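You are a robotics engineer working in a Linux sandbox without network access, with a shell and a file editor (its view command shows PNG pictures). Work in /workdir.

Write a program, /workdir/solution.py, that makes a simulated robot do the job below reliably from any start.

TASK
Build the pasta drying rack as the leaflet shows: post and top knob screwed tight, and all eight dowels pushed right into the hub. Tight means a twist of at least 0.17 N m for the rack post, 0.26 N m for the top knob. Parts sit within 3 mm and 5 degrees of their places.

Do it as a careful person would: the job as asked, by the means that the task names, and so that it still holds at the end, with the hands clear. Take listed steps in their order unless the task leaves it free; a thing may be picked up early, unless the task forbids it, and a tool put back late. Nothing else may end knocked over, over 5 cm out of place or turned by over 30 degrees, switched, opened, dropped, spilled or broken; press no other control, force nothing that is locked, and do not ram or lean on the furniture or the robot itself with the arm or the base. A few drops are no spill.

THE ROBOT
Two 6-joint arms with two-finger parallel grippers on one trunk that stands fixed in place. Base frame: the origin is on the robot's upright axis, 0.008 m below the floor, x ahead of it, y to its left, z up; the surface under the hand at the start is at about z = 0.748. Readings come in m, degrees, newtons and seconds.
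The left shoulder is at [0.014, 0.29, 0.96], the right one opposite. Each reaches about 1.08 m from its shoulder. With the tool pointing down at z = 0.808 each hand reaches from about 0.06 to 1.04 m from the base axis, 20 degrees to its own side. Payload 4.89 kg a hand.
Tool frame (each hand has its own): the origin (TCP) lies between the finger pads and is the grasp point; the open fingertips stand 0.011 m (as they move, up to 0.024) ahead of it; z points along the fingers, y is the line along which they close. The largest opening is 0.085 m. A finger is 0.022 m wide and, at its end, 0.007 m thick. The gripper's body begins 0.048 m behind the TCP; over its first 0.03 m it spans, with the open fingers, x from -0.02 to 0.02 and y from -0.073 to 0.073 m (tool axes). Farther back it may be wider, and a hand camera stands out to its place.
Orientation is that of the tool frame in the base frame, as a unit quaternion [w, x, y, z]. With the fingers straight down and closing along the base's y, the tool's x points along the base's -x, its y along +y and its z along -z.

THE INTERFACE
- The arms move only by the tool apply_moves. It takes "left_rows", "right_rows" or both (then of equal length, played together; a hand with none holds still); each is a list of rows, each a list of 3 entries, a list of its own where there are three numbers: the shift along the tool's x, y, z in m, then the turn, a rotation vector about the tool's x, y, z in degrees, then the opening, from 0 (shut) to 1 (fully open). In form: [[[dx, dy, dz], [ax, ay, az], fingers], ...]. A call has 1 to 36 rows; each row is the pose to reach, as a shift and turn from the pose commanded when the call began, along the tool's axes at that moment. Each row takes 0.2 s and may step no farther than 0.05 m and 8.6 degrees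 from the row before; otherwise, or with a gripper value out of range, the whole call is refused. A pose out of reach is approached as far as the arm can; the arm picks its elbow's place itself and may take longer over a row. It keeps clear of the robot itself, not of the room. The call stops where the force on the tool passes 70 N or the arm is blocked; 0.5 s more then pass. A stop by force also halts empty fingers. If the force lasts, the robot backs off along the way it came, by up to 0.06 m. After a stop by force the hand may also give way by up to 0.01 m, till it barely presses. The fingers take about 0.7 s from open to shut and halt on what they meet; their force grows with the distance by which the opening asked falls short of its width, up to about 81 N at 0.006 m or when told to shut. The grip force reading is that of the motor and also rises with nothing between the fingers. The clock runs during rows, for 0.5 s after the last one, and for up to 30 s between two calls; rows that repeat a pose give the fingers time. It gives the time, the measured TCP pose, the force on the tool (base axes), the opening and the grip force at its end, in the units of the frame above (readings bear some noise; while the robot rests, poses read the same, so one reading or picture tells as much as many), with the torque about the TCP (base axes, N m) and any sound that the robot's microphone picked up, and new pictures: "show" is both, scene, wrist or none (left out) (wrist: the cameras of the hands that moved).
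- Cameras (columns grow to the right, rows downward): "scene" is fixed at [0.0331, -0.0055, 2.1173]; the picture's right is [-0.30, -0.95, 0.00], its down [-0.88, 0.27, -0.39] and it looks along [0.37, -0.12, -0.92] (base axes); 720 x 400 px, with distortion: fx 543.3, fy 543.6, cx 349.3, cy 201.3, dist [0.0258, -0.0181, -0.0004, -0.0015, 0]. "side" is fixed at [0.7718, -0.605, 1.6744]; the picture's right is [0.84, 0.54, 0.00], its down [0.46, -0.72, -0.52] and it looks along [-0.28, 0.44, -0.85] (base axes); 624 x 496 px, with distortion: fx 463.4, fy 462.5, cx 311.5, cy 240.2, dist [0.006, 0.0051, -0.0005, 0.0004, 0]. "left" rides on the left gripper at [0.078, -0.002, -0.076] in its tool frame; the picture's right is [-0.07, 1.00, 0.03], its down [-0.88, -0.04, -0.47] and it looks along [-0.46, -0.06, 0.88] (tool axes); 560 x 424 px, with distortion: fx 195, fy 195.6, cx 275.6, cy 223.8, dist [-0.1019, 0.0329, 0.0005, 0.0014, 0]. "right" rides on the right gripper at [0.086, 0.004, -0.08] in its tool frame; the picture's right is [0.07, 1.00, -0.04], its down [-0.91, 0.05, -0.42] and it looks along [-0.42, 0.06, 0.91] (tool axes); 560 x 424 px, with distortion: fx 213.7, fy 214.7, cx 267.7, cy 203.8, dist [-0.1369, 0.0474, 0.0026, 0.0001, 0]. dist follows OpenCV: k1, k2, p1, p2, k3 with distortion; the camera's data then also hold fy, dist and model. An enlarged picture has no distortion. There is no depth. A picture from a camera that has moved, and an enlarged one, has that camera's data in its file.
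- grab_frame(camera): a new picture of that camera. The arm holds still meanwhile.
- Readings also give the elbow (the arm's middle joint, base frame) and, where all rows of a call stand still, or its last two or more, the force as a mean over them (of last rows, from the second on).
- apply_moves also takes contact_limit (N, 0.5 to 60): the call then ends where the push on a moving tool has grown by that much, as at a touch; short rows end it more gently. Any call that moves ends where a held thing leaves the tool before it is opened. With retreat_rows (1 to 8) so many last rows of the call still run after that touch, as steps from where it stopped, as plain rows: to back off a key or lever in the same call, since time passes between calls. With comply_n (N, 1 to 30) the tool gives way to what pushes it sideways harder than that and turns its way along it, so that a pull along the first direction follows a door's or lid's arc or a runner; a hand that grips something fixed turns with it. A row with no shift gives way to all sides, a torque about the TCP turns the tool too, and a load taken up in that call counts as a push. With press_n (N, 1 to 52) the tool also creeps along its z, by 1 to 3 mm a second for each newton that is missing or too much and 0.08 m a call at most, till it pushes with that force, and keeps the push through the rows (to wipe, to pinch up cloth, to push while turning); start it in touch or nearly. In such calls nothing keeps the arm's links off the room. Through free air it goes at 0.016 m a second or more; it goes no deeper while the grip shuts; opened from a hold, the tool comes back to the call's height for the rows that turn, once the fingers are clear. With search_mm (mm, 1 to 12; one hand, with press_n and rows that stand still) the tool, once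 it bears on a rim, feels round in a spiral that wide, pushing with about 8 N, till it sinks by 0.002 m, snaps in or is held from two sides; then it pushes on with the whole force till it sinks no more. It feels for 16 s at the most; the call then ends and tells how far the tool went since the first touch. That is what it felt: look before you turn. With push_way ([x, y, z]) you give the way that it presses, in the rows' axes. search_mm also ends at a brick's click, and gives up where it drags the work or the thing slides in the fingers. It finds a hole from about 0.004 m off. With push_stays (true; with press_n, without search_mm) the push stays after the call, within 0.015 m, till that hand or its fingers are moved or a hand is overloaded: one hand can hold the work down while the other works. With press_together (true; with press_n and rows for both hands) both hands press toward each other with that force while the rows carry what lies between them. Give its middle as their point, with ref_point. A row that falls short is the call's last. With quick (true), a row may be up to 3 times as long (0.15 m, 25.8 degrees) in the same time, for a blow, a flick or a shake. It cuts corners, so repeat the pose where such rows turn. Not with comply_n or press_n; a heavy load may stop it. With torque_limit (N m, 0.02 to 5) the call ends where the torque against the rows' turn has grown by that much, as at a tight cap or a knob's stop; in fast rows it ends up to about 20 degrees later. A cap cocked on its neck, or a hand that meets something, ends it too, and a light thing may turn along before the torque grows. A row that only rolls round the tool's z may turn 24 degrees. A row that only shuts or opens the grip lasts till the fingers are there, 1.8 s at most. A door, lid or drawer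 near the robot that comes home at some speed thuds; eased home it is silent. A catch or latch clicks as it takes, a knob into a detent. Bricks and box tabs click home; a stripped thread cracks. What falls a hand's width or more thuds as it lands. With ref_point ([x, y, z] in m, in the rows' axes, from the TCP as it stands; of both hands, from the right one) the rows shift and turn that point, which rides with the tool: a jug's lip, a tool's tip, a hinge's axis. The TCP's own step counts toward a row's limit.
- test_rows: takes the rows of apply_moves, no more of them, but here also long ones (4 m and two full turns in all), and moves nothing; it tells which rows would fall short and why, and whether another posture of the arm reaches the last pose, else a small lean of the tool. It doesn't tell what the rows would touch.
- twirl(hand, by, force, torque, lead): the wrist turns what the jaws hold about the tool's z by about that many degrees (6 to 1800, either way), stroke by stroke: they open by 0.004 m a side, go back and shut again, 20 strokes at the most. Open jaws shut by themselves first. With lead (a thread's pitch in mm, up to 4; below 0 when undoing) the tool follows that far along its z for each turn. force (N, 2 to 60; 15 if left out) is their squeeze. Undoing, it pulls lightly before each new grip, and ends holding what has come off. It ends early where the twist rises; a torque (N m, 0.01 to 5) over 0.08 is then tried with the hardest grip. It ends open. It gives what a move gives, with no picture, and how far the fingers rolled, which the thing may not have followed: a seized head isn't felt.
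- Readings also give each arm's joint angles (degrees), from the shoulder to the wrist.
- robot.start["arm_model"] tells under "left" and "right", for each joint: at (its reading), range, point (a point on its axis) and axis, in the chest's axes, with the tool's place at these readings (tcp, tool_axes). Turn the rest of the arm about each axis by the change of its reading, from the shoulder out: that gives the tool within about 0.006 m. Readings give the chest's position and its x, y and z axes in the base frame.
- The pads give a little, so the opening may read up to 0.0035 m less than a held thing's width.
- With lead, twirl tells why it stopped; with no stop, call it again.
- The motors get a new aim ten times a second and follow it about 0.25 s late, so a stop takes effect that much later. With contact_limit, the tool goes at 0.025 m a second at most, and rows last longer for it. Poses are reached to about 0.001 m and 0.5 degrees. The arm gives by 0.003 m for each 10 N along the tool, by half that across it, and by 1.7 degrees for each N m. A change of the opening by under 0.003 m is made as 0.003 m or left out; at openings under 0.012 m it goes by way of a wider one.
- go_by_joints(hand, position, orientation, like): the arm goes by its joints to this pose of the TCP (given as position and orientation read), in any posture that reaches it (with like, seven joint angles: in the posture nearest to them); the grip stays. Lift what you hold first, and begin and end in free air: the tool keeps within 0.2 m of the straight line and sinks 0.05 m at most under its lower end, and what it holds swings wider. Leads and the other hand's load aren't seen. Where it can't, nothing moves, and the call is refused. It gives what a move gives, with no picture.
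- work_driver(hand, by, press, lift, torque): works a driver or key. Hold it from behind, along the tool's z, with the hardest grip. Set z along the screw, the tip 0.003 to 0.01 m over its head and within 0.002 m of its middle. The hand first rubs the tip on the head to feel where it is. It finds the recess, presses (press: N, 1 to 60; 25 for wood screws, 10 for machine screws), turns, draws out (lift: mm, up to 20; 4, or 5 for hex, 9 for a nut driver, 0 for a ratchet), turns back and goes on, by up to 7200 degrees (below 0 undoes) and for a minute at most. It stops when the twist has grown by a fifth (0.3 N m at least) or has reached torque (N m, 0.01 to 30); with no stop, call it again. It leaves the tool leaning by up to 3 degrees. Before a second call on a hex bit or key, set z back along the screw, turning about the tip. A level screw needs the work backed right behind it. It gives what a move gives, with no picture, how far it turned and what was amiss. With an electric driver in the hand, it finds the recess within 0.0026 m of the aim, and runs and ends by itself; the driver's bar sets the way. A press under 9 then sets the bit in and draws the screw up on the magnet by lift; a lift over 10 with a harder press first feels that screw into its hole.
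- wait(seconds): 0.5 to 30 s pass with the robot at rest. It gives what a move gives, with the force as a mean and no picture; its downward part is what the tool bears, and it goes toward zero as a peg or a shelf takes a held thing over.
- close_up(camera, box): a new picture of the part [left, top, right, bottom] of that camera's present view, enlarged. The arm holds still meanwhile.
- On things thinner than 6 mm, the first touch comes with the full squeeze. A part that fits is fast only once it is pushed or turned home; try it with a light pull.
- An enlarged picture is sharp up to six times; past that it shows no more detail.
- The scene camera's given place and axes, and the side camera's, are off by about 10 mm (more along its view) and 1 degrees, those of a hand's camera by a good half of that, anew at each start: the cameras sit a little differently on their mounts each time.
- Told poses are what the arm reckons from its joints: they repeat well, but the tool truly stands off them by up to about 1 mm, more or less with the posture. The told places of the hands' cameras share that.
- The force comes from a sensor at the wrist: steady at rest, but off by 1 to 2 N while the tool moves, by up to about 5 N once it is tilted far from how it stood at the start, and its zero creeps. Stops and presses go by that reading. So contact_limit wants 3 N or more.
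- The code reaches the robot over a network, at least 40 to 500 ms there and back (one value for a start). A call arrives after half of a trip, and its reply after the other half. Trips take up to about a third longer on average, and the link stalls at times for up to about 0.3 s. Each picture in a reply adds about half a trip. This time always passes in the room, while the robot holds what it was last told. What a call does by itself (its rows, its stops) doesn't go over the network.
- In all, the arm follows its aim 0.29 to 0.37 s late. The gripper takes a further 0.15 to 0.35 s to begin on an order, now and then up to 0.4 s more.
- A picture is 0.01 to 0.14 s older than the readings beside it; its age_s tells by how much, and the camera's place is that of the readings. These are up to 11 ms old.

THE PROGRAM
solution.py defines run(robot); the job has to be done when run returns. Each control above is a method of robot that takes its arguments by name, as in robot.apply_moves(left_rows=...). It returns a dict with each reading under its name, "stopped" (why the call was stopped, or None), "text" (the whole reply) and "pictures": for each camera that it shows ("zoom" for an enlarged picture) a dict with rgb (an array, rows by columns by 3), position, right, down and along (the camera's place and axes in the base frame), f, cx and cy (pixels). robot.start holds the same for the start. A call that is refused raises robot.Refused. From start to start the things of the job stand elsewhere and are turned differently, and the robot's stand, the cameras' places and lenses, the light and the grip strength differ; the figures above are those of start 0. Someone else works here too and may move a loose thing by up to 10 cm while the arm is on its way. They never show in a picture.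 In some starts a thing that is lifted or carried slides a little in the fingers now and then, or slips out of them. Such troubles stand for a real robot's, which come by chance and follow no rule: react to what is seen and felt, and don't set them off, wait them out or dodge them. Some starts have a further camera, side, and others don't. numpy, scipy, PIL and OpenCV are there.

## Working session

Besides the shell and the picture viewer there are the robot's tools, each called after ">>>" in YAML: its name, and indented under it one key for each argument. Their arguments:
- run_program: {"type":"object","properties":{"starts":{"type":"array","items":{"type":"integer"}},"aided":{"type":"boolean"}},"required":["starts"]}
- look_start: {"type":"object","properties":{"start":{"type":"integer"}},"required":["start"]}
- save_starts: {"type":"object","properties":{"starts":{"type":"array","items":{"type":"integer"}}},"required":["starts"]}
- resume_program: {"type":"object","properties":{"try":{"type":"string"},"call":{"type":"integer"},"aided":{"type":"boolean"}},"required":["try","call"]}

Start 0 reads:
clock: 0.0
left_position: [0.6142, 0.0827, 1.0057]
left_orientation: [0.0, 0.0, 1.0, 0.0]
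left_ft_force: [0.0, 0.0, 0.0]
left_ft_torque: [0.0, 0.0, 0.0]
left_grip_width: 0.0852
left_gripper_force: 0.2
left_joint angles: [19.4, 21.8, 0.0, 84.0, 105.8, 90.0, 19.4]
left_elbow: [0.2059, 0.361, 1.3548]
right_position: [0.4955, -0.4998, 1.0076]
right_orientation: [0.0, 0.0, 1.0, 0.0]
right_ft_force: [0.0, 0.0, 0.0]
right_ft_torque: [0.0, 0.0, 0.0]
right_grip_width: 0.0852
right_gripper_force: 0.1
right_joint angles: [-28.1, -6.3, 0.0, 116.1, 109.8, 90.0, -28.1]
right_elbow: [0.0221, -0.392, 1.3818]
chest position: [-0.0, 0.0, 0.9602]
chest axes: [[1.0, 0.0002, 0.0], [-0.0002, 1.0, 0.0], [0.0, 0.0, 1.0]]
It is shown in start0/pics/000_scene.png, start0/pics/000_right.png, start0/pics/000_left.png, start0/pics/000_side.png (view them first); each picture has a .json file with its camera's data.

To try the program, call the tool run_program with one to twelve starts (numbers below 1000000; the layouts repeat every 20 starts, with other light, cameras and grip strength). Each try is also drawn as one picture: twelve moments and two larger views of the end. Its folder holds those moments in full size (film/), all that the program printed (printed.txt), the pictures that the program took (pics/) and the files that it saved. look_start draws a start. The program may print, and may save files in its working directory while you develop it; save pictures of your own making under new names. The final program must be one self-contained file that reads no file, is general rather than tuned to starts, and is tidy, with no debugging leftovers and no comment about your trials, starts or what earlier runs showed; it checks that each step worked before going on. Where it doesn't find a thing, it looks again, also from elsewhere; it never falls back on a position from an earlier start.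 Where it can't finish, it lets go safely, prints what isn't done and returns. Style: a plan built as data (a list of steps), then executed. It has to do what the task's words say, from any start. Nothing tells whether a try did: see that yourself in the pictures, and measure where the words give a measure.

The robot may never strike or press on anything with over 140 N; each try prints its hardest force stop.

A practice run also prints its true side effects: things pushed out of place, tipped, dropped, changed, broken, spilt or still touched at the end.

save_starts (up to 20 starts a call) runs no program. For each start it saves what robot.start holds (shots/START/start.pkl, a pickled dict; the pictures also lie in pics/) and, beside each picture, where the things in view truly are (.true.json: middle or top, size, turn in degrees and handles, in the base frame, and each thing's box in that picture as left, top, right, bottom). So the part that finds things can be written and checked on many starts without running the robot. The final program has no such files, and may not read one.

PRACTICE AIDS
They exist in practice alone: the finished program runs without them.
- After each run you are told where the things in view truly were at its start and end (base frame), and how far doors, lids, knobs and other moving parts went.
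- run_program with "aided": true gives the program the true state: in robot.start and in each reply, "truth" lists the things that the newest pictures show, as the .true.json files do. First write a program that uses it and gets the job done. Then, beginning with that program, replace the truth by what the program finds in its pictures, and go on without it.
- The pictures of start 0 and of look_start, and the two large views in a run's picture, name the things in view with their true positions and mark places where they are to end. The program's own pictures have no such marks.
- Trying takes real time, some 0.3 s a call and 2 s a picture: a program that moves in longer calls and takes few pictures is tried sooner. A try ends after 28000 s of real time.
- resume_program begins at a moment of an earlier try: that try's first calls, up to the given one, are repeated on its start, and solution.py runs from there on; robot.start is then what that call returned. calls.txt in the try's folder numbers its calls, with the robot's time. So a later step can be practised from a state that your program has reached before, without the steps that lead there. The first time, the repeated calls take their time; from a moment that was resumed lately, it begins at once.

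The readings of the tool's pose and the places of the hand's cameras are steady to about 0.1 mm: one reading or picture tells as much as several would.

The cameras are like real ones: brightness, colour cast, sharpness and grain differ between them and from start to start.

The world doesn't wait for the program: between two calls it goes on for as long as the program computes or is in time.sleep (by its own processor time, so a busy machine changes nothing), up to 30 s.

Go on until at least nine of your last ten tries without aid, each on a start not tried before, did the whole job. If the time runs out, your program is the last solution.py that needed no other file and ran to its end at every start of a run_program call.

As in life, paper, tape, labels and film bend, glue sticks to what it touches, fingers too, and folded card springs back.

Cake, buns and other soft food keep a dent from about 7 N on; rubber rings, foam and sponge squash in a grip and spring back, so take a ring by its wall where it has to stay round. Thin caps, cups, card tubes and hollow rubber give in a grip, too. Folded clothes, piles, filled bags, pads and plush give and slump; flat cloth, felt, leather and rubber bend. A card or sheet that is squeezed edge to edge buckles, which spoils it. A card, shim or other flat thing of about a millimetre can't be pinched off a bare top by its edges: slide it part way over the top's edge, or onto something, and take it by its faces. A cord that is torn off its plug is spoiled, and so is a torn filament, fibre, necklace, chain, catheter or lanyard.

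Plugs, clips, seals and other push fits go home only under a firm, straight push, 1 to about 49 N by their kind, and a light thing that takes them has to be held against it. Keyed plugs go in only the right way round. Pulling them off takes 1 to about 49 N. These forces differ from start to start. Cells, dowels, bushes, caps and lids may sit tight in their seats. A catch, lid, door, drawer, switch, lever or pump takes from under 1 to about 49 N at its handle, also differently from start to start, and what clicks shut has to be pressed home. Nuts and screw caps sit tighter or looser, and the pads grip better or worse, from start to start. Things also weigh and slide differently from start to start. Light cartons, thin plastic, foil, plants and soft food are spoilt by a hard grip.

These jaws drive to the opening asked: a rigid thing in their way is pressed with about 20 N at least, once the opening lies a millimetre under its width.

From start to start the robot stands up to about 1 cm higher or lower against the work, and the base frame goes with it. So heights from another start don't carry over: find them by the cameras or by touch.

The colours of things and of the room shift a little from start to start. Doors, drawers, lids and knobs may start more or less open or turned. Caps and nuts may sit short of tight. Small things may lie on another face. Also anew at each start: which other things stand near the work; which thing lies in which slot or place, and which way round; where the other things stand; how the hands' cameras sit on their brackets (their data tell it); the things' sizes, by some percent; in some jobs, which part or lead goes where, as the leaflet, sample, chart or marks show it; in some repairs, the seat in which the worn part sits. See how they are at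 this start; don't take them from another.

```bash
cd /workdir && ls -laR . | head -60 && for f in start0/pics/*.json; do echo $f; cat $f; echo; done; nproc; free -g; python3 -V
```

```text
.:
total 16
drwxr-xr-x  4 agent agent 4096 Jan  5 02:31 .
drwxr-xr-x 22 root  root  4096 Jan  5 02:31 ..
drwxr-xr-x  2 agent agent 4096 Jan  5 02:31 pics
drwxr-xr-x  3 agent agent 4096 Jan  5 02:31 start0

./pics:
total 8
drwxr-xr-x 2 agent agent 4096 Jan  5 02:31 .
drwxr-xr-x 4 agent agent 4096 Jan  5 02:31 ..

./start0:
total 12
drwxr-xr-x 3 agent agent 4096 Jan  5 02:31 .
drwxr-xr-x 4 agent agent 4096 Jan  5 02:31 ..
drwxr-xr-x 2 agent agent 4096 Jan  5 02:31 pics

./start0/pics:
total 1668
drwxr-xr-x 2 agent agent   4096 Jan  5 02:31 .
drwxr-xr-x 3 agent agent   4096 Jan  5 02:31 ..
-rw-r--r-- 1 agent agent    277 Jan  1  1970 000_left.json
-rw-r--r-- 1 agent agent 339168 Jan  1  1970 000_left.png
-rw-r--r-- 1 agent agent    277 Jan  1  1970 000_right.json
-rw-r--r-- 1 agent agent 380587 Jan  1  1970 000_right.png
-rw-r--r-- 1 agent agent    280 Jan  1  1970 000_scene.json
-rw-r--r-- 1 agent agent 442852 Jan  1  1970 000_scene.png
-rw-r--r-- 1 agent agent    273 Jan  1  1970 000_side.json
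-rw-r--r-- 1 agent agent 515894 Jan  1  1970 000_side.png
start0/pics/000_left.json
{"position": [0.5362, 0.081, 1.0814], "right": [0.0676, 0.9972, -0.0332], "down": [0.8838, -0.0444, 0.4659], "along": [0.4631, -0.0609, -0.8842], "f": 195.0, "cx": 275.6, "cy": 223.8, "fy": 195.6, "dist": [-0.1019, 0.0329, 0.0005, 0.0014, 0], "model": "radial", "age_s": 0.122}
start0/pics/000_right.json
{"position": [0.4095, -0.4962, 1.0865], "right": [-0.0705, 0.9969, 0.0352], "down": [0.9068, 0.0492, 0.4187], "along": [0.4157, 0.0615, -0.9074], "f": 213.7, "cx": 267.7, "cy": 203.8, "fy": 214.7, "dist": [-0.1369, 0.0474, 0.0026, 0.0001, 0], "model": "radial", "age_s": 0.121}
start0/pics/000_scene.json
{"position": [0.0331, -0.0055, 2.1173], "right": [-0.2982, -0.9545, 0.0], "down": [-0.8796, 0.2748, -0.3884], "along": [0.3708, -0.1158, -0.9215], "f": 543.3, "cx": 349.3, "cy": 201.3, "fy": 543.6, "dist": [0.0258, -0.0181, -0.0004, -0.0015, 0], "model": "radial", "age_s": 0.112}
start0/pics/000_side.json
{"position": [0.7718, -0.605, 1.6744], "right": [0.8405, 0.5419, 0.0], "down": [0.4615, -0.7157, -0.5242], "along": [-0.284, 0.4405, -0.8516], "f": 463.4, "cx": 311.5, "cy": 240.2, "fy": 462.5, "dist": [0.006, 0.0051, -0.0005, 0.0004, 0], "model": "radial", "age_s": 0.133}
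2
               total        used        free      shared  buff/cache   available
Mem:               3           0           3           0           0           3
Swap:              0           0           0
Python 3.13.15
```

View /workdir/start0/pics/000_scene.png

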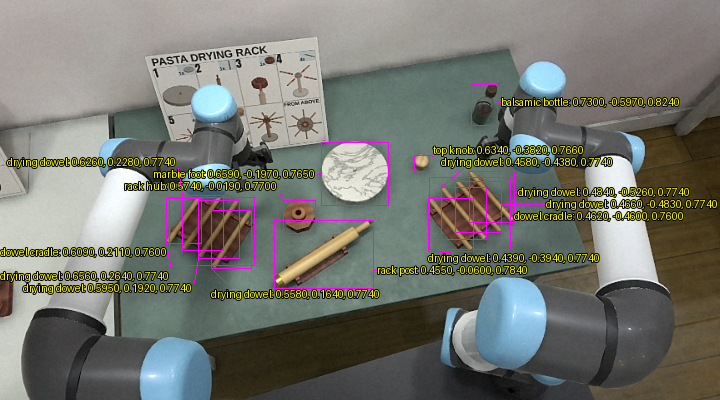

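View /workdir/start0/pics/000_side.png

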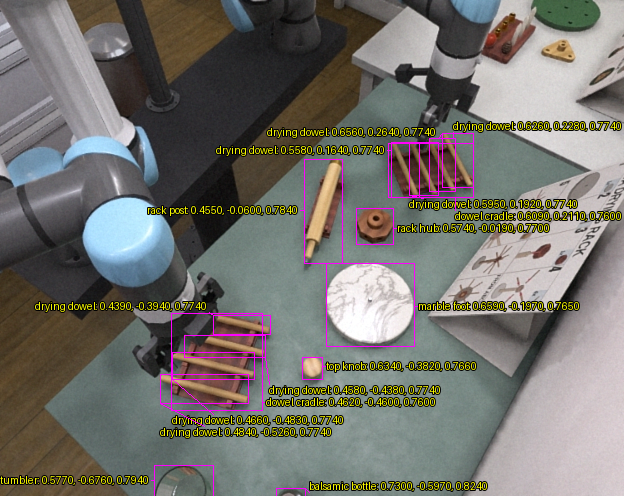

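View /workdir/start0/pics/000_left.png

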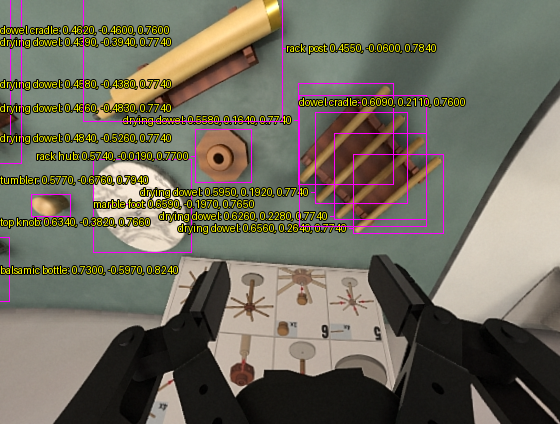

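View /workdir/start0/pics/000_right.png

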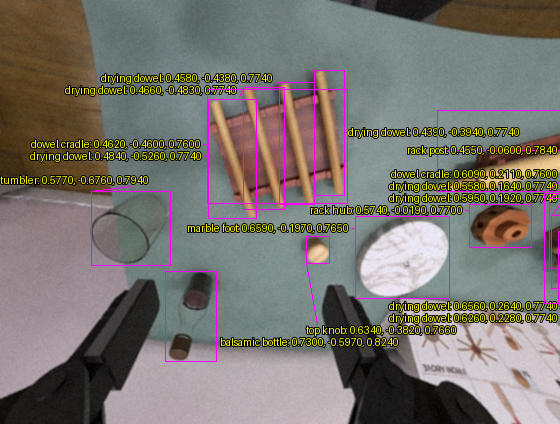

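>>> save_starts:
  starts: [0,1,2,3,4,5,6,7,8,9,10,11,12,13,14,15,16,17,18,19]

```text
shots/0: start.pkl, pics/000_scene.true.json, pics/000_right.true.json, pics/000_left.true.json, pics/000_side.true.json
shots/1: start.pkl, pics/000_scene.true.json, pics/000_right.true.json, pics/000_left.true.json, pics/000_side.true.json
shots/2: start.pkl, pics/000_scene.true.json, pics/000_right.true.json, pics/000_left.true.json, pics/000_side.true.json
shots/3: start.pkl, pics/000_scene.true.json, pics/000_right.true.json, pics/000_left.true.json, pics/000_side.true.json
shots/4: start.pkl, pics/000_scene.true.json, pics/000_right.true.json, pics/000_left.true.json, pics/000_side.true.json
shots/5: start.pkl, pics/000_scene.true.json, pics/000_right.true.json, pics/000_left.true.json, pics/000_side.true.json
shots/6: start.pkl, pics/000_scene.true.json, pics/000_right.true.json, pics/000_left.true.json, pics/000_side.true.json
shots/7: start.pkl, pics/000_scene.true.json, pics/000_right.true.json, pics/000_left.true.json, pics/000_side.true.json
shots/8: start.pkl, pics/000_scene.true.json, pics/000_right.true.json, pics/000_left.true.json, pics/000_side.true.json
shots/9: start.pkl, pics/000_scene.true.json, pics/000_right.true.json, pics/000_left.true.json, pics/000_side.true.json
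shots/10: start.pkl, pics/000_scene.true.json, pics/000_right.true.json, pics/000_left.true.json, pics/000_side.true.json
shots/11: start.pkl, pics/000_scene.true.json, pics/000_right.true.json, pics/000_left.true.json, pics/000_side.true.json
shots/12: start.pkl, pics/000_scene.true.json, pics/000_right.true.json, pics/000_left.true.json, pics/000_side.true.json
shots/13: start.pkl, pics/000_scene.true.json, pics/000_right.true.json, pics/000_left.true.json, pics/000_side.true.json
shots/14: start.pkl, pics/000_scene.true.json, pics/000_right.true.json, pics/000_left.true.json, pics/000_side.true.json
shots/15: start.pkl, pics/000_scene.true.json, pics/000_right.true.json, pics/000_left.true.json, pics/000_side.true.json
shots/16: start.pkl, pics/000_scene.true.json, pics/000_right.true.json, pics/000_left.true.json, pics/000_side.true.json
shots/17: start.pkl, pics/000_scene.true.json, pics/000_right.true.json, pics/000_left.true.json, pics/000_side.true.json
shots/18: start.pkl, pics/000_scene.true.json, pics/000_right.true.json, pics/000_left.true.json, pics/000_side.true.json
shots/19: start.pkl, pics/000_scene.true.json, pics/000_right.true.json, pics/000_left.true.json, pics/000_side.true.json
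```

```bash
cd /workdir && ls shots/0 shots/0/pics && cat shots/0/pics/000_scene.true.json; echo; python3 -c "
import pickle
d=pickle.load(open('shots/0/start.pkl','rb'))
for k,v in d.items():
    if k=='pictures':
        for c,p in v.items(): print(c,{a:(b if a!='rgb' else (b.shape,b.dtype)) for a,b in p.items()})
    else: print(k,':',v)
"; pip list 2>/dev/null; which gcc g++ cc clang
```

```text
shots/0:
pics
start.pkl

shots/0/pics:
000_left.json
000_left.png
000_left.true.json
000_right.json
000_right.png
000_right.true.json
000_scene.json
000_scene.png
000_scene.true.json
000_side.json
000_side.png
000_side.true.json
{"time_s": 0.0, "things": [{"name": "marble foot", "centre": [0.659, -0.197, 0.765], "size": [0.184, 0.184, 0.035], "yaw": 9.0, "tilt": 0, "foot_top_z": [0.748, 0.783], "box": [321, 142, 388, 205]}, {"name": "rack hub", "centre": [0.574, -0.019, 0.77], "size": [0.078, 0.078, 0.043], "yaw": -90.0, "tilt": 0, "foot_top_z": [0.748, 0.791], "box": [283, 200, 315, 233]}, {"name": "drying dowel", "centre": [0.656, 0.264, 0.774], "size": [0.013, 0.013, 0.173], "yaw": -134.0, "tilt": 90, "foot_top_z": [0.767, 0.781], "box": [166, 198, 201, 243]}, {"name": "drying dowel", "centre": [0.626, 0.228, 0.774], "size": [0.013, 0.013, 0.173], "yaw": -134.0, "tilt": 90, "foot_top_z": [0.767, 0.781], "box": [182, 195, 223, 250]}, {"name": "drying dowel", "centre": [0.595, 0.192, 0.774], "size": [0.013, 0.013, 0.173], "yaw": -134.0, "tilt": 90, "foot_top_z": [0.767, 0.781], "box": [198, 200, 239, 258]}, {"name": "drying dowel", "centre": [0.558, 0.164, 0.774], "size": [0.013, 0.013, 0.173], "yaw": -134.0, "tilt": 90, "foot_top_z": [0.767, 0.781], "box": [211, 210, 251, 268]}, {"name": "drying dowel", "centre": [0.439, -0.394, 0.774], "size": [0.013, 0.013, 0.173], "yaw":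 -71.0, "tilt": 90, "foot_top_z": [0.767, 0.781], "box": [428, 198, 473, 251]}, {"name": "drying dowel", "centre": [0.458, -0.438, 0.774], "size": [0.013, 0.013, 0.173], "yaw": -71.0, "tilt": 90, "foot_top_z": [0.767, 0.781], "box": [441, 187, 486, 239]}, {"name": "drying dowel", "centre": [0.466, -0.483, 0.774], "size": [0.013, 0.013, 0.173], "yaw": -71.0, "tilt": 90, "foot_top_z": [0.767, 0.781], "box": [455, 181, 501, 232]}, {"name": "drying dowel", "centre": [0.484, -0.526, 0.774], "size": [0.013, 0.013, 0.173], "yaw": -71.0, "tilt": 90, "foot_top_z": [0.767, 0.781], "box": [469, 171, 514, 222]}, {"name": "rack post", "centre": [0.455, -0.06, 0.784], "size": [0.032, 0.032, 0.291], "yaw": 18.0, "tilt": 90, "foot_top_z": [0.766, 0.801], "box": [274, 220, 373, 288]}, {"name": "top knob", "centre": [0.634, -0.382, 0.766], "size": [0.039, 0.039, 0.037], "yaw": 11.0, "tilt": 0, "foot_top_z": [0.748, 0.785], "box": [414, 155, 429, 171]}, {"name": "dowel cradle", "centre": [0.462, -0.46, 0.76], "size": [0.179, 0.126, 0.025], "yaw": -71.0, "tilt": 0, "foot_top_z": [0.748, 0.773], "box": [429, 177, 510, 249]}, {"name": "dowel cradle", "centre": [0.609, 0.211, 0.76], "size": [0.179, 0.126, 0.025], "yaw": -134.0, "tilt": 0, "foot_top_z": [0.748, 0.773], "box": [169, 197, 254, 265]}, {"name": "tumbler", "centre": [0.577, -0.676, 0.794], "size": [0.08, 0.078, 0.092], "yaw": 122.0, "tilt": 0, "foot_top_z": [0.748, 0.84]}, {"name": "balsamic bottle", "centre": [0.73, -0.597, 0.824], "size": [0.05, 0.05, 0.151], "yaw": 98.0, "tilt": 0, "foot_top_z": [0.748, 0.899], "box": [471, 84, 497, 125]}]}
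stopped : None
text : clock: 0.0
left_position: [0.6142, 0.0827, 1.0057]
left_orientation: [0.0, 0.0, 1.0, 0.0]
left_ft_force: [0.0, 0.0, 0.0]
left_ft_torque: [0.0, 0.0, 0.0]
left_grip_width: 0.0852
left_gripper_force: 0.2
left_joint angles: [19.4, 21.8, 0.0, 84.0, 105.8, 90.0, 19.4]
left_elbow: [0.2059, 0.361, 1.3548]
right_position: [0.4955, -0.4998, 1.0076]
right_orientation: [0.0, 0.0, 1.0, 0.0]
right_ft_force: [0.0, 0.0, 0.0]
right_ft_torque: [0.0, 0.0, 0.0]
right_grip_width: 0.0852
right_gripper_force: 0.1
right_joint angles: [-28.1, -6.3, 0.0, 116.1, 109.8, 90.0, -28.1]
right_elbow: [0.0221, -0.392, 1.3818]
chest position: [-0.0, 0.0, 0.9602]
chest axes: [[1.0, 0.0002, 0.0], [-0.0002, 1.0, 0.0], [0.0, 0.0, 1.0]]
clock : 0.0
left_position : [0.6142, 0.0827, 1.0057]
left_orientation : [0.0, 0.0, 1.0, 0.0]
left_ft_force : [0.0, 0.0, 0.0]
left_ft_torque : [0.0, 0.0, 0.0]
left_grip_width : 0.0852
left_gripper_force : 0.2
left_joint angles : [19.4, 21.8, 0.0, 84.0, 105.8, 90.0, 19.4]
left_elbow : [0.2059, 0.361, 1.3548]
right_position : [0.4955, -0.4998, 1.0076]
right_orientation : [0.0, 0.0, 1.0, 0.0]
right_ft_force : [0.0, 0.0, 0.0]
right_ft_torque : [0.0, 0.0, 0.0]
right_grip_width : 0.0852
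right_gripper_force : 0.1
right_joint angles : [-28.1, -6.3, 0.0, 116.1, 109.8, 90.0, -28.1]
right_elbow : [0.0221, -0.392, 1.3818]
chest position : [-0.0, 0.0, 0.9602]
chest axes : [[1.0, 0.0002, 0.0], [-0.0002, 1.0, 0.0], [0.0, 0.0, 1.0]]
scene {'position': array([ 0.0331, -0.0055,  2.1173]), 'right': array([-0.2982, -0.9545,  0.    ]), 'down': array([-0.8796,  0.2748, -0.3884]), 'along': array([ 0.3708, -0.1158, -0.9215]), 'f': 543.3, 'cx': 349.3, 'cy': 201.3, 'fy': 543.6, 'dist': array([ 0.0258, -0.0181, -0.0004, -0.0015,  0.    ]), 'model': 'radial', 'age_s': 0.112, 'rgb': ((400, 720, 3), dtype('uint8'))}
right {'position': array([ 0.4095, -0.4962,  1.0865]), 'right': array([-0.0705,  0.9969,  0.0352]), 'down': array([0.9068, 0.0492, 0.4187]), 'along': array([ 0.4157,  0.0615, -0.9074]), 'f': 213.7, 'cx': 267.7, 'cy': 203.8, 'fy': 214.7, 'dist': array([-1.369e-01,  4.740e-02,  2.600e-03,  1.000e-04,  0.000e+00]), 'model': 'radial', 'age_s': 0.121, 'rgb': ((424, 560, 3), dtype('uint8'))}
left {'position': array([0.5362, 0.081 , 1.0814]), 'right': array([ 0.0676,  0.9972, -0.0332]), 'down': array([ 0.8838, -0.0444,  0.4659]), 'along': array([ 0.4631, -0.0609, -0.8842]), 'f': 195.0, 'cx': 275.6, 'cy': 223.8, 'fy': 195.6, 'dist': array([-0.1019,  0.0329,  0.0005,  0.0014,  0.    ]), 'model': 'radial', 'age_s': 0.122, 'rgb': ((424, 560, 3), dtype('uint8'))}
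side {'position': array([ 0.7718, -0.605 ,  1.6744]), 'right': array([0.8405, 0.5419, 0.    ]), 'down': array([ 0.4615, -0.7157, -0.5242]), 'along': array([-0.284 ,  0.4405, -0.8516]), 'f': 463.4, 'cx': 311.5, 'cy': 240.2, 'fy': 462.5, 'dist': array([ 0.006 ,  0.0051, -0.0005,  0.0004,  0.    ]), 'model': 'radial', 'age_s': 0.133, 'rgb': ((496, 624, 3), dtype('uint8'))}
arm_model : {'left': {'at': [19.41, 21.79, 0.0, 84.04, 105.84, 90.01, 19.41], 'range': [[-170.0, 170.0], [-95.0, 112.0], [0.0, 0.0], [2.0, 164.0], [-66.0, 273.0], [-170.0, 170.0], [-175.0, 175.0]], 'point': [[0.06, 0.42, 0.0], [0.0142, 0.2898, 0.0], [0.0142, 0.2898, 0.0], [0.2065, 0.361, 0.3946], [0.5622, 0.2357, 0.2877], [0.52, 0.1159, 0.2877], [0.6143, 0.0827, 0.1877]], 'axis': [[0.0, 0.0, -1.0], [0.3323, 0.9432, 0.0], [0.0, 0.0, 0.0], [0.3323, 0.9432, 0.0], [-0.3323, -0.9432, 0.0], [0.9432, -0.3323, 0.0001], [-0.0002, -0.0002, 1.0]], 'slides': [False, False, False, False, False, False, False], 'tcp': [0.6143, 0.0827, 0.0457], 'tool_axes': [[-1.0, 0.0, -0.0002], [0.0, 1.0, 0.0002], [0.0002, 0.0002, -1.0]]}, 'right': {'at': [-28.06, -6.34, 0.0, 116.12, 109.76, 89.95, -28.08], 'range': [[-170.0, 170.0], [-95.0, 112.0], [0.0, 0.0], [2.0, 164.0], [-66.0, 273.0], [-170.0, 170.0], [-175.0, 175.0]], 'point': [[0.06, -0.42, 0.0], [0.1249, -0.2982, 0.0], [0.1249, -0.2982, 0.0], [0.0219, -0.3918, 0.4224], [0.3474, -0.5653, 0.2898], [0.4071, -0.4532, 0.2898], [0.4954, -0.5001, 0.1897]], 'axis': [[0.0, 0.0, 1.0], [0.4704, 0.8825, 0.0], [0.0, 0.0, 0.0], [0.4704, 0.8825, 0.0], [-0.4704, -0.8825, 0.0], [-0.8825, 0.4704, 0.0003], [0.0001, 0.0008, -1.0]], 'slides': [False, False, False, False, False, False, False], 'tcp': [0.4954, -0.5, 0.0477], 'tool_axes': [[-1.0, -0.0003, -0.0001], [-0.0003, 1.0, 0.0008], [0.0001, 0.0008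, -1.0]]}}which: no gcc in (/usr/local/sbin:/usr/local/bin:/usr/sbin:/usr/bin:/sbin:/bin)
which: no g++ in (/usr/local/sbin:/usr/local/bin:/usr/sbin:/usr/bin:/sbin:/bin)
which: no cc in (/usr/local/sbin:/usr/local/bin:/usr/sbin:/usr/bin:/sbin:/bin)
which: no clang in (/usr/local/sbin:/usr/local/bin:/usr/sbin:/usr/bin:/sbin:/bin)
```

>>> look_start:
  start: 1

```text
clock: 0.0
left_position: [0.5527, 0.0919, 1.0065]
left_orientation: [0.0, 0.0, 1.0, 0.0]
left_ft_force: [0.0, 0.0, 0.0]
left_ft_torque: [0.0, 0.0, 0.0]
left_grip_width: 0.0853
left_gripper_force: 0.0
left_joint angles: [20.6, 14.3, 0.0, 94.0, 108.3, 90.0, 20.6]
left_elbow: [0.1562, 0.3771, 1.372]
right_position: [0.6021, -0.3459, 1.0491]
right_orientation: [0.0, 0.0, 1.0, 0.0]
right_ft_force: [0.0, 0.0, 0.0]
right_ft_torque: [0.0, 0.0, 0.0]
right_grip_width: 0.0853
right_gripper_force: 0.1
right_joint angles: [-6.4, 6.6, 0.0, 96.8, 103.5, 90.0, -6.4]
right_elbow: [0.1101, -0.4191, 1.382]
chest position: [-0.0001, 0.0001, 0.9601]
chest axes: [[1.0, 0.0002, 0.0], [-0.0002, 1.0, 0.0], [0.0, 0.0, 1.0]]
pictures: runs/002_start1/pics/000_scene.png, runs/002_start1/pics/000_right.png, runs/002_start1/pics/000_left.png, runs/002_start1/pics/000_side.png
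```

```bash
cd /workdir && mkdir -p dev viz && cat > dev/mont.py <<'E'
import pickle, numpy as np, cv2, json
from PIL import Image
for grp in range(4):
    ims=[]
    for s in range(grp*6,min(20,grp*6+6)):
        d=pickle.load(open(f'shots/{s}/start.pkl','rb'))
        im=d['pictures']['scene']['rgb'].copy()
        cv2.putText(im,str(s),(5,25),0,1,(255,0,0),2)
        ims.append(im)
    while len(ims)%2: ims.append(ims[0]*0)
    Image.fromarray(np.vstack([np.hstack(ims[i:i+2]) for i in range(0,len(ims),2)])).save(f'viz/scenes{grp}.png')
for s in range(20):
    th={}
    d=pickle.load(open(f'shots/{s}/start.pkl','rb'))
    print('==',s, list(d['pictures']), d['left_position'], d['right_position'], d['pictures']['scene']['position'])
    t=json.load(open(f'shots/{s}/pics/000_scene.true.json'))
    for x in t['things']:
        if x['name']=='drying dowel' and 'dd' in th: continue
        if x['name']=='drying dowel': th['dd']=1
        print('  ',x['name'],x['centre'],x['size'],x['yaw'],x['tilt'],x['foot_top_z'], [k for k in x if k not in ('name','centre','size','yaw','tilt','foot_top_z','box')])
E
python3 dev/mont.py; python3 -c "
import numpy, scipy, cv2, PIL; print(numpy.__version__, scipy.__version__, cv2.__version__, PIL.__version__)
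import importlib.metadata as m; print([d.name for d in m.distributions()])"
```

```text
== 0 ['scene', 'right', 'left', 'side'] [0.6142, 0.0827, 1.0057] [0.4955, -0.4998, 1.0076] [ 0.0331 -0.0055  2.1173]
   marble foot [0.659, -0.197, 0.765] [0.184, 0.184, 0.035] 9.0 0 [0.748, 0.783] []
   rack hub [0.574, -0.019, 0.77] [0.078, 0.078, 0.043] -90.0 0 [0.748, 0.791] []
   drying dowel [0.656, 0.264, 0.774] [0.013, 0.013, 0.173] -134.0 90 [0.767, 0.781] []
   rack post [0.455, -0.06, 0.784] [0.032, 0.032, 0.291] 18.0 90 [0.766, 0.801] []
   top knob [0.634, -0.382, 0.766] [0.039, 0.039, 0.037] 11.0 0 [0.748, 0.785] []
   dowel cradle [0.462, -0.46, 0.76] [0.179, 0.126, 0.025] -71.0 0 [0.748, 0.773] []
   dowel cradle [0.609, 0.211, 0.76] [0.179, 0.126, 0.025] -134.0 0 [0.748, 0.773] []
   tumbler [0.577, -0.676, 0.794] [0.08, 0.078, 0.092] 122.0 0 [0.748, 0.84] []
   balsamic bottle [0.73, -0.597, 0.824] [0.05, 0.05, 0.151] 98.0 0 [0.748, 0.899] []
== 1 ['scene', 'right', 'left', 'side'] [0.5527, 0.0919, 1.0065] [0.6021, -0.3459, 1.0491] [0.7097 0.183  1.805 ]
   marble foot [0.706, -0.052, 0.75] [0.168, 0.168, 0.032] -69.0 0 [0.734, 0.766] []
   rack hub [0.644, 0.095, 0.754] [0.071, 0.071, 0.04] -97.0 0 [0.734, 0.774] []
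   drying dowel [0.653, 0.303, 0.758] [0.012, 0.012, 0.158] -127.0 90 [0.751, 0.764] []
   rack post [0.482, -0.075, 0.767] [0.03, 0.03, 0.266] 171.0 90 [0.751, 0.782] []
   top knob [0.565, -0.215, 0.751] [0.036, 0.036, 0.034] -65.0 0 [0.734, 0.768] []
   post cradle [0.485, -0.051, 0.749] [0.053, 0.144, 0.03] -9.0 0 [0.734, 0.764] []
   dowel cradle [0.617, 0.25, 0.745] [0.163, 0.115, 0.023] -127.0 0 [0.734, 0.757] []
   dowel cradle [0.678, -0.394, 0.745] [0.163, 0.115, 0.023] -55.0 0 [0.734, 0.757] []
   spray bottle [0.868, -0.303, 0.869] [0.111, 0.058, 0.27] 26.0 0 [0.734, 1.004] []
== 2 ['scene', 'right', 'left', 'side'] [0.471, -0.0596, 1.1013] [0.3153, -0.7881, 1.0741] [ 0.5594 -0.3965  1.9263]
   marble foot [0.572, -0.246, 0.764] [0.168, 0.168, 0.032] 64.0 0 [0.748, 0.78] []
   rack hub [0.507, -0.018, 0.768] [0.071, 0.071, 0.04] -88.0 0 [0.748, 0.788] []
   drying dowel [0.683, 0.142, 0.772] [0.012, 0.012, 0.158] -76.0 90 [0.766, 0.779] []
   rack post [0.434, -0.275, 0.781] [0.03, 0.03, 0.266] -13.0 90 [0.765, 0.797] []
   top knob [0.609, -0.463, 0.765] [0.036, 0.036, 0.034] 29.0 0 [0.749, 0.782] []
   pink salt rock [0.504, -0.751, 0.803] [0.078, 0.057, 0.108] 52.0 0 [0.748, 0.857] []
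   post cradle [0.44, -0.251, 0.763] [0.053, 0.145, 0.03] -13.0 0 [0.748, 0.778] []
   dowel cradle [0.36, -0.523, 0.76] [0.163, 0.115, 0.023] -138.0 0 [0.748, 0.771] []
   dowel cradle [0.701, 0.081, 0.76] [0.163, 0.115, 0.023] -76.0 0 [0.748, 0.771] []
== 3 ['scene', 'right', 'left', 'side'] [0.5773, 0.2044, 1.046] [0.6845, -0.2856, 1.0409] [ 0.3674 -0.2045  1.7582]
   marble foot [0.682, 0.086, 0.755] [0.169, 0.169, 0.032] 96.0 0 [0.739, 0.771] []
   rack hub [0.654, 0.261, 0.759] [0.072, 0.072, 0.04] -96.0 0 [0.739, 0.778] []
   drying dowel [0.606, 0.478, 0.763] [0.012, 0.012, 0.159] -97.0 90 [0.756, 0.769] []
   rack post [0.496, 0.044, 0.771] [0.03, 0.03, 0.268] -146.0 90 [0.756, 0.787] []
   top knob [0.659, -0.141, 0.756] [0.036, 0.036, 0.034] -59.0 0 [0.739, 0.773] []
   dowel cradle [0.551, -0.251, 0.75] [0.164, 0.115, 0.023] -65.0 0 [0.739, 0.761] []
   post cradle [0.482, 0.064, 0.754] [0.054, 0.145, 0.03] 34.0 0 [0.739, 0.769] []
   chilli oil bottle [0.475, -0.469, 0.839] [0.05, 0.05, 0.202] 80.0 0 [0.739, 0.94] []
   dowel cradle [0.601, 0.414, 0.75] [0.164, 0.115, 0.023] -97.0 0 [0.739, 0.761] []
== 4 ['scene', 'right', 'left', 'side'] [0.6209, 0.3215, 1.044] [0.5061, -0.2401, 1.0405] [ 0.3417 -0.0087  1.797 ]
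   marble foot [0.731, 0.085, 0.755] [0.176, 0.176, 0.033] -178.0 0 [0.738, 0.772] []
   rack hub [0.777, 0.263, 0.759] [0.075, 0.075, 0.041] 91.0 0 [0.738, 0.78] []
   drying dowel [0.513, 0.382, 0.763] [0.012, 0.012, 0.166] -80.0 90 [0.756, 0.77] []
   rack post [0.549, 0.07, 0.772] [0.031, 0.031, 0.279] -156.0 90 [0.756, 0.789] []
   top knob [0.867, 0.032, 0.756] [0.037, 0.037, 0.035] 67.0 0 [0.738, 0.774] []
   dowel cradle [0.528, 0.316, 0.75] [0.171, 0.12, 0.024] -80.0 0 [0.738, 0.762] []
   leaflet [0.93, 0.322, 0.868] [0.409, 0.188, 0.259] -78.0 0 [0.738, 0.997] []
   post cradle [0.537, 0.093, 0.754] [0.056, 0.151, 0.031] 25.0 0 [0.738, 0.769] []
   dowel cradle [0.779, -0.212, 0.75] [0.171, 0.12, 0.024] -62.0 0 [0.738, 0.762] []
== 5 ['scene', 'right', 'left', 'side'] [0.6607, 0.2652, 1.0484] [0.4888, -0.2749, 1.0743] [ 0.3717 -0.0646  1.7846]
   marble foot [0.704, 0.015, 0.76] [0.175, 0.175, 0.033] -96.0 0 [0.743, 0.776] []
   rack hub [0.545, 0.2, 0.764] [0.074, 0.074, 0.041] -121.0 0 [0.743, 0.785] []
   drying dowel [0.651, 0.434, 0.768] [0.012, 0.012, 0.165] -98.0 90 [0.761, 0.775] []
   rack post [0.525, 0.005, 0.777] [0.031, 0.031, 0.277] 171.0 90 [0.761, 0.794] []
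   top knob [0.585, -0.1, 0.761] [0.037, 0.037, 0.035] -106.0 0 [0.743, 0.778] []
   dowel cradle [0.644, 0.368, 0.755] [0.17, 0.119, 0.023] -98.0 0 [0.743, 0.767] []
   dowel cradle [0.603, -0.267, 0.755] [0.17, 0.119, 0.023] -88.0 0 [0.743, 0.767] []
   leaflet [0.954, 0.221, 0.878] [0.427, 0.196, 0.27] -92.0 0 [0.743, 1.013] []
   chilli oil bottle [0.776, -0.229, 0.844] [0.05, 0.05, 0.202] -134.0 0 [0.743, 0.945] []
== 6 ['scene', 'right', 'left', 'side'] [0.6231, 0.3153, 0.9983] [0.6445, -0.2354, 0.9971] [0.2788 0.0936 1.8604]
   marble foot [0.564, 0.118, 0.755] [0.162, 0.162, 0.031] -164.0 0 [0.739, 0.77] []
   rack hub [0.6, 0.281, 0.758] [0.069, 0.069, 0.038] -9.0 0 [0.739, 0.778] []
   drying dowel [0.519, 0.585, 0.762] [0.011, 0.011, 0.153] -104.0 90 [0.756, 0.768] []
   rack post [0.364, 0.173, 0.771] [0.029, 0.029, 0.257] -12.0 90 [0.756, 0.786] []
   top knob [0.635, -0.046, 0.756] [0.034, 0.034, 0.032] -89.0 0 [0.739, 0.772] []
   dowel cradle [0.621, -0.181, 0.75] [0.158, 0.111, 0.022] -110.0 0 [0.739, 0.761] []
   leaflet [0.747, 0.509, 0.88] [0.447, 0.205, 0.282] -80.0 0 [0.739, 1.022] []
   chilli oil bottle [0.804, 0.09, 0.84] [0.05, 0.05, 0.202] -86.0 0 [0.739, 0.941] []
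   dowel cradle [0.507, 0.524, 0.75] [0.158, 0.111, 0.022] -104.0 0 [0.739, 0.761] []
== 7 ['scene', 'right', 'left', 'side'] [0.5519, 0.3256, 1.0001] [0.5425, -0.141, 1.0651] [0.213  0.2138 2.1587]
   marble foot [0.72, 0.109, 0.761] [0.159, 0.159, 0.03] 125.0 0 [0.746, 0.776] []
   rack hub [0.627, 0.259, 0.765] [0.067, 0.067, 0.037] -88.0 0 [0.746, 0.784] []
   drying dowel [0.648, 0.532, 0.769] [0.011, 0.011, 0.149] -93.0 90 [0.763, 0.775] []
   rack post [0.511, 0.131, 0.777] [0.028, 0.028, 0.251] -12.0 90 [0.762, 0.792] []
   top knob [0.822, -0.027, 0.762] [0.034, 0.034, 0.032] -147.0 0 [0.746, 0.778] []
   dowel cradle [0.647, 0.472, 0.757] [0.154, 0.108, 0.021] -93.0 0 [0.746, 0.768] []
   post cradle [0.516, 0.153, 0.76] [0.05, 0.136, 0.028] -12.0 0 [0.746, 0.774] []
   dowel cradle [0.563, -0.156, 0.757] [0.154, 0.108, 0.021] -118.0 0 [0.746, 0.768] []
   pink salt rock [0.742, -0.272, 0.801] [0.078, 0.057, 0.108] -54.0 0 [0.746, 0.855] []
== 8 ['scene', 'right', 'left', 'side'] [0.5577, 0.058, 1.0535] [0.4506, -0.4809, 1.0678] [ 0.1143 -0.4353  2.0889]
   marble foot [0.643, -0.164, 0.748] [0.169, 0.169, 0.032] -179.0 0 [0.732, 0.764] []
   rack hub [0.691, 0.064, 0.752] [0.072, 0.072, 0.04] -98.0 0 [0.732, 0.772] []
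   drying dowel [0.555, 0.212, 0.756] [0.012, 0.012, 0.159] -118.0 90 [0.75, 0.763] []
   rack post [0.471, -0.102, 0.765] [0.03, 0.03, 0.267] -11.0 90 [0.749, 0.781] []
   top knob [0.723, -0.287, 0.749] [0.036, 0.036, 0.034] 59.0 0 [0.732, 0.766] []
   dowel cradle [0.527, 0.153, 0.744] [0.164, 0.115, 0.023] -118.0 0 [0.732, 0.755] []
   dowel cradle [0.446, -0.39, 0.744] [0.164, 0.115, 0.023] -124.0 0 [0.732, 0.755] []
   post cradle [0.477, -0.078, 0.747] [0.054, 0.145, 0.03] -11.0 0 [0.732, 0.762] []
   leaflet [0.906, 0.094, 0.859] [0.4, 0.184, 0.253] -86.0 0 [0.732, 0.985] []
== 9 ['scene', 'right', 'left', 'side'] [0.552, 0.0987, 0.9828] [0.5753, -0.446, 0.9864] [0.4232 0.1579 1.8206]
   marble foot [0.749, -0.065, 0.747] [0.163, 0.163, 0.031] -76.0 0 [0.732, 0.763] []
   rack hub [0.833, 0.144, 0.751] [0.069, 0.069, 0.038] -101.0 0 [0.732, 0.77] []
   drying dowel [0.689, 0.344, 0.755] [0.011, 0.011, 0.153] -97.0 90 [0.749, 0.761] []
   rack post [0.518, -0.16, 0.763] [0.029, 0.029, 0.257] 167.0 90 [0.748, 0.779] []
   top knob [0.857, -0.259, 0.748] [0.034, 0.034, 0.033] 135.0 0 [0.732, 0.764] []
   dowel cradle [0.55, -0.397, 0.743] [0.158, 0.111, 0.022] -90.0 0 [0.732, 0.754] []
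   dowel cradle [0.684, 0.282, 0.743] [0.158, 0.111, 0.022] -97.0 0 [0.732, 0.754] []
   post cradle [0.523, -0.137, 0.746] [0.052, 0.14, 0.029] -13.0 0 [0.732, 0.761] []
   balsamic bottle [0.524, 0.454, 0.808] [0.05, 0.05, 0.151] -179.0 0 [0.732, 0.883] []
== 10 ['scene', 'right', 'left', 'side'] [0.6063, 0.1512, 1.0265] [0.6418, -0.2869, 1.0673] [0.9358 0.1402 1.8124]
   marble foot [0.795, -0.014, 0.751] [0.161, 0.161, 0.03] 5.0 0 [0.736, 0.766] []
   rack hub [0.652, 0.093, 0.755] [0.068, 0.068, 0.038] -123.0 0 [0.736, 0.774] []
   drying dowel [0.663, 0.409, 0.759] [0.011, 0.011, 0.151] -109.0 90 [0.753, 0.765] []
   rack post [0.591, -0.063, 0.767] [0.028, 0.028, 0.254] -163.0 90 [0.752, 0.782] []
   top knob [0.767, -0.178, 0.752] [0.034, 0.034, 0.032] -80.0 0 [0.736, 0.768] []
   tumbler [0.64, -0.296, 0.782] [0.08, 0.078, 0.092] 93.0 0 [0.736, 0.828] []
   post cradle [0.584, -0.042, 0.75] [0.051, 0.138, 0.028] 17.0 0 [0.736, 0.764] []
   dowel cradle [0.646, 0.35, 0.747] [0.156, 0.11, 0.022] -109.0 0 [0.736, 0.758] []
   dowel cradle [0.86, -0.324, 0.747] [0.156, 0.11, 0.022] -92.0 0 [0.736, 0.758] []
== 11 ['scene', 'right', 'left', 'side'] [0.5895, 0.2177, 0.9933] [0.6349, -0.2977, 1.0538] [0.155  0.1119 1.7868]
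   marble foot [0.601, 0.043, 0.754] [0.164, 0.164, 0.031] -13.0 0 [0.739, 0.77] []
   rack hub [0.605, 0.243, 0.758] [0.07, 0.07, 0.039] -129.0 0 [0.739, 0.778] []
   drying dowel [0.441, 0.465, 0.762] [0.012, 0.012, 0.155] -114.0 90 [0.756, 0.768] []
   rack post [0.333, 0.032, 0.771] [0.029, 0.029, 0.26] 26.0 90 [0.755, 0.786] []
   top knob [0.647, -0.083, 0.755] [0.035, 0.035, 0.033] 15.0 0 [0.739, 0.772] []
   leaflet [0.815, 0.289, 0.881] [0.45, 0.206, 0.284] -83.0 0 [0.739, 1.023] []
   dowel cradle [0.63, -0.202, 0.75] [0.159, 0.112, 0.022] -88.0 0 [0.739, 0.761] []
   dowel cradle [0.418, 0.407, 0.75] [0.159, 0.112, 0.022] -114.0 0 [0.739, 0.761] []
   post cradle [0.323, 0.054, 0.753] [0.052, 0.141, 0.029] 25.0 0 [0.739, 0.768] []
== 12 ['scene', 'right', 'left', 'side'] [0.5561, -0.0727, 1.041] [0.4238, -0.5737, 1.0893] [ 0.2571 -0.2972  1.87  ]
   marble foot [0.623, -0.215, 0.753] [0.164, 0.164, 0.031] -111.0 0 [0.737, 0.768] []
   rack hub [0.701, -0.023, 0.756] [0.07, 0.07, 0.039] -84.0 0 [0.737, 0.776] []
   drying dowel [0.477, 0.151, 0.76] [0.012, 0.012, 0.155] -69.0 90 [0.754, 0.767] []
   rack post [0.437, -0.153, 0.769] [0.029, 0.029, 0.26] 17.0 90 [0.753, 0.784] []
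   top knob [0.559, -0.349, 0.754] [0.035, 0.035, 0.033] -59.0 0 [0.737, 0.77] []
   post cradle [0.431, -0.13, 0.752] [0.052, 0.141, 0.029] 17.0 0 [0.737, 0.766] []
   spray bottle [0.713, 0.14, 0.872] [0.111, 0.058, 0.27] 66.0 0 [0.737, 1.007] []
   dowel cradle [0.502, 0.094, 0.748] [0.16, 0.112, 0.022] -69.0 0 [0.737, 0.759] []
   dowel cradle [0.393, -0.493, 0.748] [0.16, 0.112, 0.022] -133.0 0 [0.737, 0.759] []
== 13 ['scene', 'right', 'left', 'side'] [0.5835, 0.2611, 1.0855] [0.6716, -0.4113, 1.0312] [0.5065 0.0029 1.769 ]
   marble foot [0.865, -0.033, 0.756] [0.178, 0.178, 0.034] -83.0 0 [0.739, 0.773] []
   rack hub [0.875, 0.174, 0.76] [0.076, 0.076, 0.042] -111.0 0 [0.739, 0.781] []
   drying dowel [0.777, 0.399, 0.765] [0.013, 0.013, 0.168] -86.0 90 [0.758, 0.771] []
   rack post [0.695, -0.002, 0.774] [0.031, 0.031, 0.282] -168.0 90 [0.757, 0.791] []
   top knob [0.941, -0.131, 0.757] [0.038, 0.038, 0.036] 115.0 0 [0.739, 0.775] []
   dowel cradle [0.863, -0.303, 0.751] [0.173, 0.122, 0.024] -69.0 0 [0.739, 0.763] []
   dowel cradle [0.785, 0.331, 0.751] [0.173, 0.122, 0.024] -86.0 0 [0.739, 0.763] []
   post cradle [0.688, 0.022, 0.755] [0.057, 0.153, 0.031] 12.0 0 [0.739, 0.771] []
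== 14 ['scene', 'right', 'left', 'side'] [0.572, 0.3546, 1.0627] [0.5491, -0.1137, 1.0555] [0.8567 0.0312 2.1797]
   marble foot [0.66, 0.137, 0.754] [0.173, 0.173, 0.033] -74.0 0 [0.738, 0.771] []
   rack hub [0.548, 0.339, 0.759] [0.073, 0.073, 0.041] -47.0 0 [0.738, 0.779] []
   drying dowel [0.627, 0.572, 0.763] [0.012, 0.012, 0.163] -90.0 90 [0.756, 0.769] []
   rack post [0.472, 0.173, 0.772] [0.031, 0.031, 0.274] 3.0 90 [0.755, 0.788] []
   top knob [0.732, -0.023, 0.756] [0.037, 0.037, 0.035] 53.0 0 [0.738, 0.773] []
   dowel cradle [0.62, -0.17, 0.75] [0.168, 0.118, 0.023] -52.0 0 [0.738, 0.761] []
   dowel cradle [0.63, 0.505, 0.75] [0.168, 0.118, 0.023] -90.0 0 [0.738, 0.761] []
   post cradle [0.472, 0.198, 0.753] [0.055, 0.149, 0.031] 3.0 0 [0.738, 0.769] []
   chilli oil bottle [0.865, -0.112, 0.839] [0.05, 0.05, 0.202] -57.0 0 [0.738, 0.94] []
== 15 ['scene', 'right', 'left', 'side'] [0.5248, 0.1976, 1.091] [0.5171, -0.2167, 1.0866] [0.8443 0.2313 1.7626]
   marble foot [0.647, 0.055, 0.763] [0.177, 0.177, 0.033] -82.0 0 [0.746, 0.78] []
   rack hub [0.627, 0.242, 0.767] [0.075, 0.075, 0.042] 172.0 0 [0.746, 0.788] []
   drying dowel [0.545, 0.448, 0.771] [0.012, 0.012, 0.167] -83.0 90 [0.765, 0.778] []
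   rack post [0.475, 0.097, 0.781] [0.031, 0.031, 0.28] 5.0 90 [0.764, 0.797] []
   top knob [0.688, -0.091, 0.764] [0.037, 0.037, 0.035] -67.0 0 [0.747, 0.782] []
   post cradle [0.474, 0.123, 0.762] [0.056, 0.152, 0.031] 4.0 0 [0.746, 0.778] []
   dowel cradle [0.699, -0.231, 0.758] [0.172, 0.121, 0.024] -110.0 0 [0.746, 0.77] []
   dowel cradle [0.557, 0.382, 0.758] [0.172, 0.121, 0.024] -83.0 0 [0.746, 0.77] []
   leaflet [0.88, 0.243, 0.881] [0.427, 0.196, 0.27] -77.0 0 [0.746, 1.016] []
== 16 ['scene', 'right', 'left', 'side'] [0.6833, 0.4154, 1.0001] [0.6497, -0.1626, 1.0279] [0.3513 0.1925 1.801 ]
   marble foot [0.701, 0.089, 0.75] [0.175, 0.175, 0.033] -90.0 0 [0.733, 0.766] []
   rack hub [0.584, 0.283, 0.754] [0.074, 0.074, 0.041] 32.0 0 [0.733, 0.774] []
   drying dowel [0.615, 0.504, 0.758] [0.012, 0.012, 0.165] -64.0 90 [0.751, 0.765] []
   rack post [0.557, 0.039, 0.767] [0.031, 0.031, 0.278] 177.0 90 [0.751, 0.784] []
   top knob [0.838, 0.04, 0.751] [0.037, 0.037, 0.035] -168.0 0 [0.733, 0.768] []
   dowel cradle [0.647, 0.445, 0.745] [0.17, 0.12, 0.024] -64.0 0 [0.733, 0.757] []
   leaflet [0.913, 0.382, 0.862] [0.41, 0.188, 0.259] -83.0 0 [0.733, 0.992] []
   dowel cradle [0.669, -0.213, 0.745] [0.17, 0.12, 0.024] -113.0 0 [0.733, 0.757] []
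   chilli oil bottle [0.437, 0.563, 0.834] [0.05, 0.05, 0.202] 42.0 0 [0.733, 0.935] []
== 17 ['scene', 'right', 'left', 'side'] [0.5497, 0.1093, 1.0405] [0.6351, -0.3891, 1.0025] [ 0.2735 -0.1864  1.8066]
   marble foot [0.708, -0.067, 0.759] [0.161, 0.161, 0.03] -173.0 0 [0.744, 0.774] []
   rack hub [0.626, 0.17, 0.763] [0.068, 0.068, 0.038] -18.0 0 [0.744, 0.782] []
   drying dowel [0.62, 0.374, 0.767] [0.011, 0.011, 0.151] -88.0 90 [0.76, 0.773] []
   rack post [0.5, -0.086, 0.775] [0.028, 0.028, 0.254] 179.0 90 [0.76, 0.79] []
   top knob [0.763, -0.24, 0.76] [0.034, 0.034, 0.032] -178.0 0 [0.744, 0.776] []
   balsamic bottle [0.633, -0.29, 0.82] [0.05, 0.05, 0.151] -88.0 0 [0.744, 0.895] []
   dowel cradle [0.439, -0.342, 0.755] [0.156, 0.11, 0.022] -64.0 0 [0.744, 0.766] []
   post cradle [0.5, -0.063, 0.758] [0.051, 0.138, 0.028] -1.0 0 [0.744, 0.772] []
   dowel cradle [0.625, 0.313, 0.755] [0.156, 0.11, 0.022] -88.0 0 [0.744, 0.766] []
== 18 ['scene', 'right', 'left', 'side'] [0.4882, 0.3847, 0.9973] [0.5588, -0.0408, 0.9897] [ 0.4119 -0.0238  1.7968]
   marble foot [0.581, 0.203, 0.751] [0.18, 0.18, 0.034] -92.0 0 [0.734, 0.768] []
   rack hub [0.487, 0.336, 0.755] [0.076, 0.076, 0.042] 13.0 0 [0.734, 0.776] []
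   drying dowel [0.424, 0.548, 0.759] [0.013, 0.013, 0.169] -50.0 90 [0.752, 0.766] []
   rack post [0.406, 0.206, 0.769] [0.032, 0.032, 0.284] -170.0 90 [0.752, 0.786] []
   top knob [0.762, 0.088, 0.752] [0.038, 0.038, 0.036] -145.0 0 [0.734, 0.77] []
   dowel cradle [0.471, 0.497, 0.746] [0.175, 0.123, 0.024] -50.0 0 [0.734, 0.758] []
   dowel cradle [0.72, -0.093, 0.746] [0.175, 0.123, 0.024] -102.0 0 [0.734, 0.758] []
   post cradle [0.401, 0.232, 0.75] [0.057, 0.154, 0.032] 10.0 0 [0.734, 0.766] []
   leaflet [0.847, 0.407, 0.861] [0.402, 0.184, 0.254] -73.0 0 [0.734, 0.988] []
== 19 ['scene', 'right', 'left', 'side'] [0.5224, 0.2032, 1.0448] [0.638, -0.2917, 0.9978] [ 0.2846 -0.0712  1.8295]
   marble foot [0.649, 0.013, 0.761] [0.179, 0.179, 0.034] 178.0 0 [0.744, 0.778] []
   rack hub [0.66, 0.216, 0.766] [0.076, 0.076, 0.042] 61.0 0 [0.744, 0.787] []
   drying dowel [0.521, 0.439, 0.77] [0.013, 0.013, 0.169] -82.0 90 [0.763, 0.777] []
   rack post [0.427, 0.046, 0.779] [0.032, 0.032, 0.284] 14.0 90 [0.762, 0.796] []
   top knob [0.673, -0.144, 0.762] [0.038, 0.038, 0.036] -83.0 0 [0.745, 0.78] []
   dowel cradle [0.618, -0.307, 0.757] [0.174, 0.122, 0.024] -75.0 0 [0.744, 0.769] []
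   post cradle [0.422, 0.072, 0.76] [0.057, 0.154, 0.032] 14.0 0 [0.744, 0.776] []
   dowel cradle [0.534, 0.372, 0.757] [0.174, 0.122, 0.024] -82.0 0 [0.744, 0.769] []
   leaflet [0.907, 0.265, 0.873] [0.408, 0.187, 0.258] -94.0 0 [0.745, 1.002] []
2.3.5 1.16.1 4.12.0 12.3.0
['opencv-python-headless', 'PyOpenGL', 'scipy', 'pillow', 'fsspec', 'numpy', 'absl-py', 'glfw', 'mujoco', 'etils', 'typing_extensions', 'importlib_resources', 'zipp']
```

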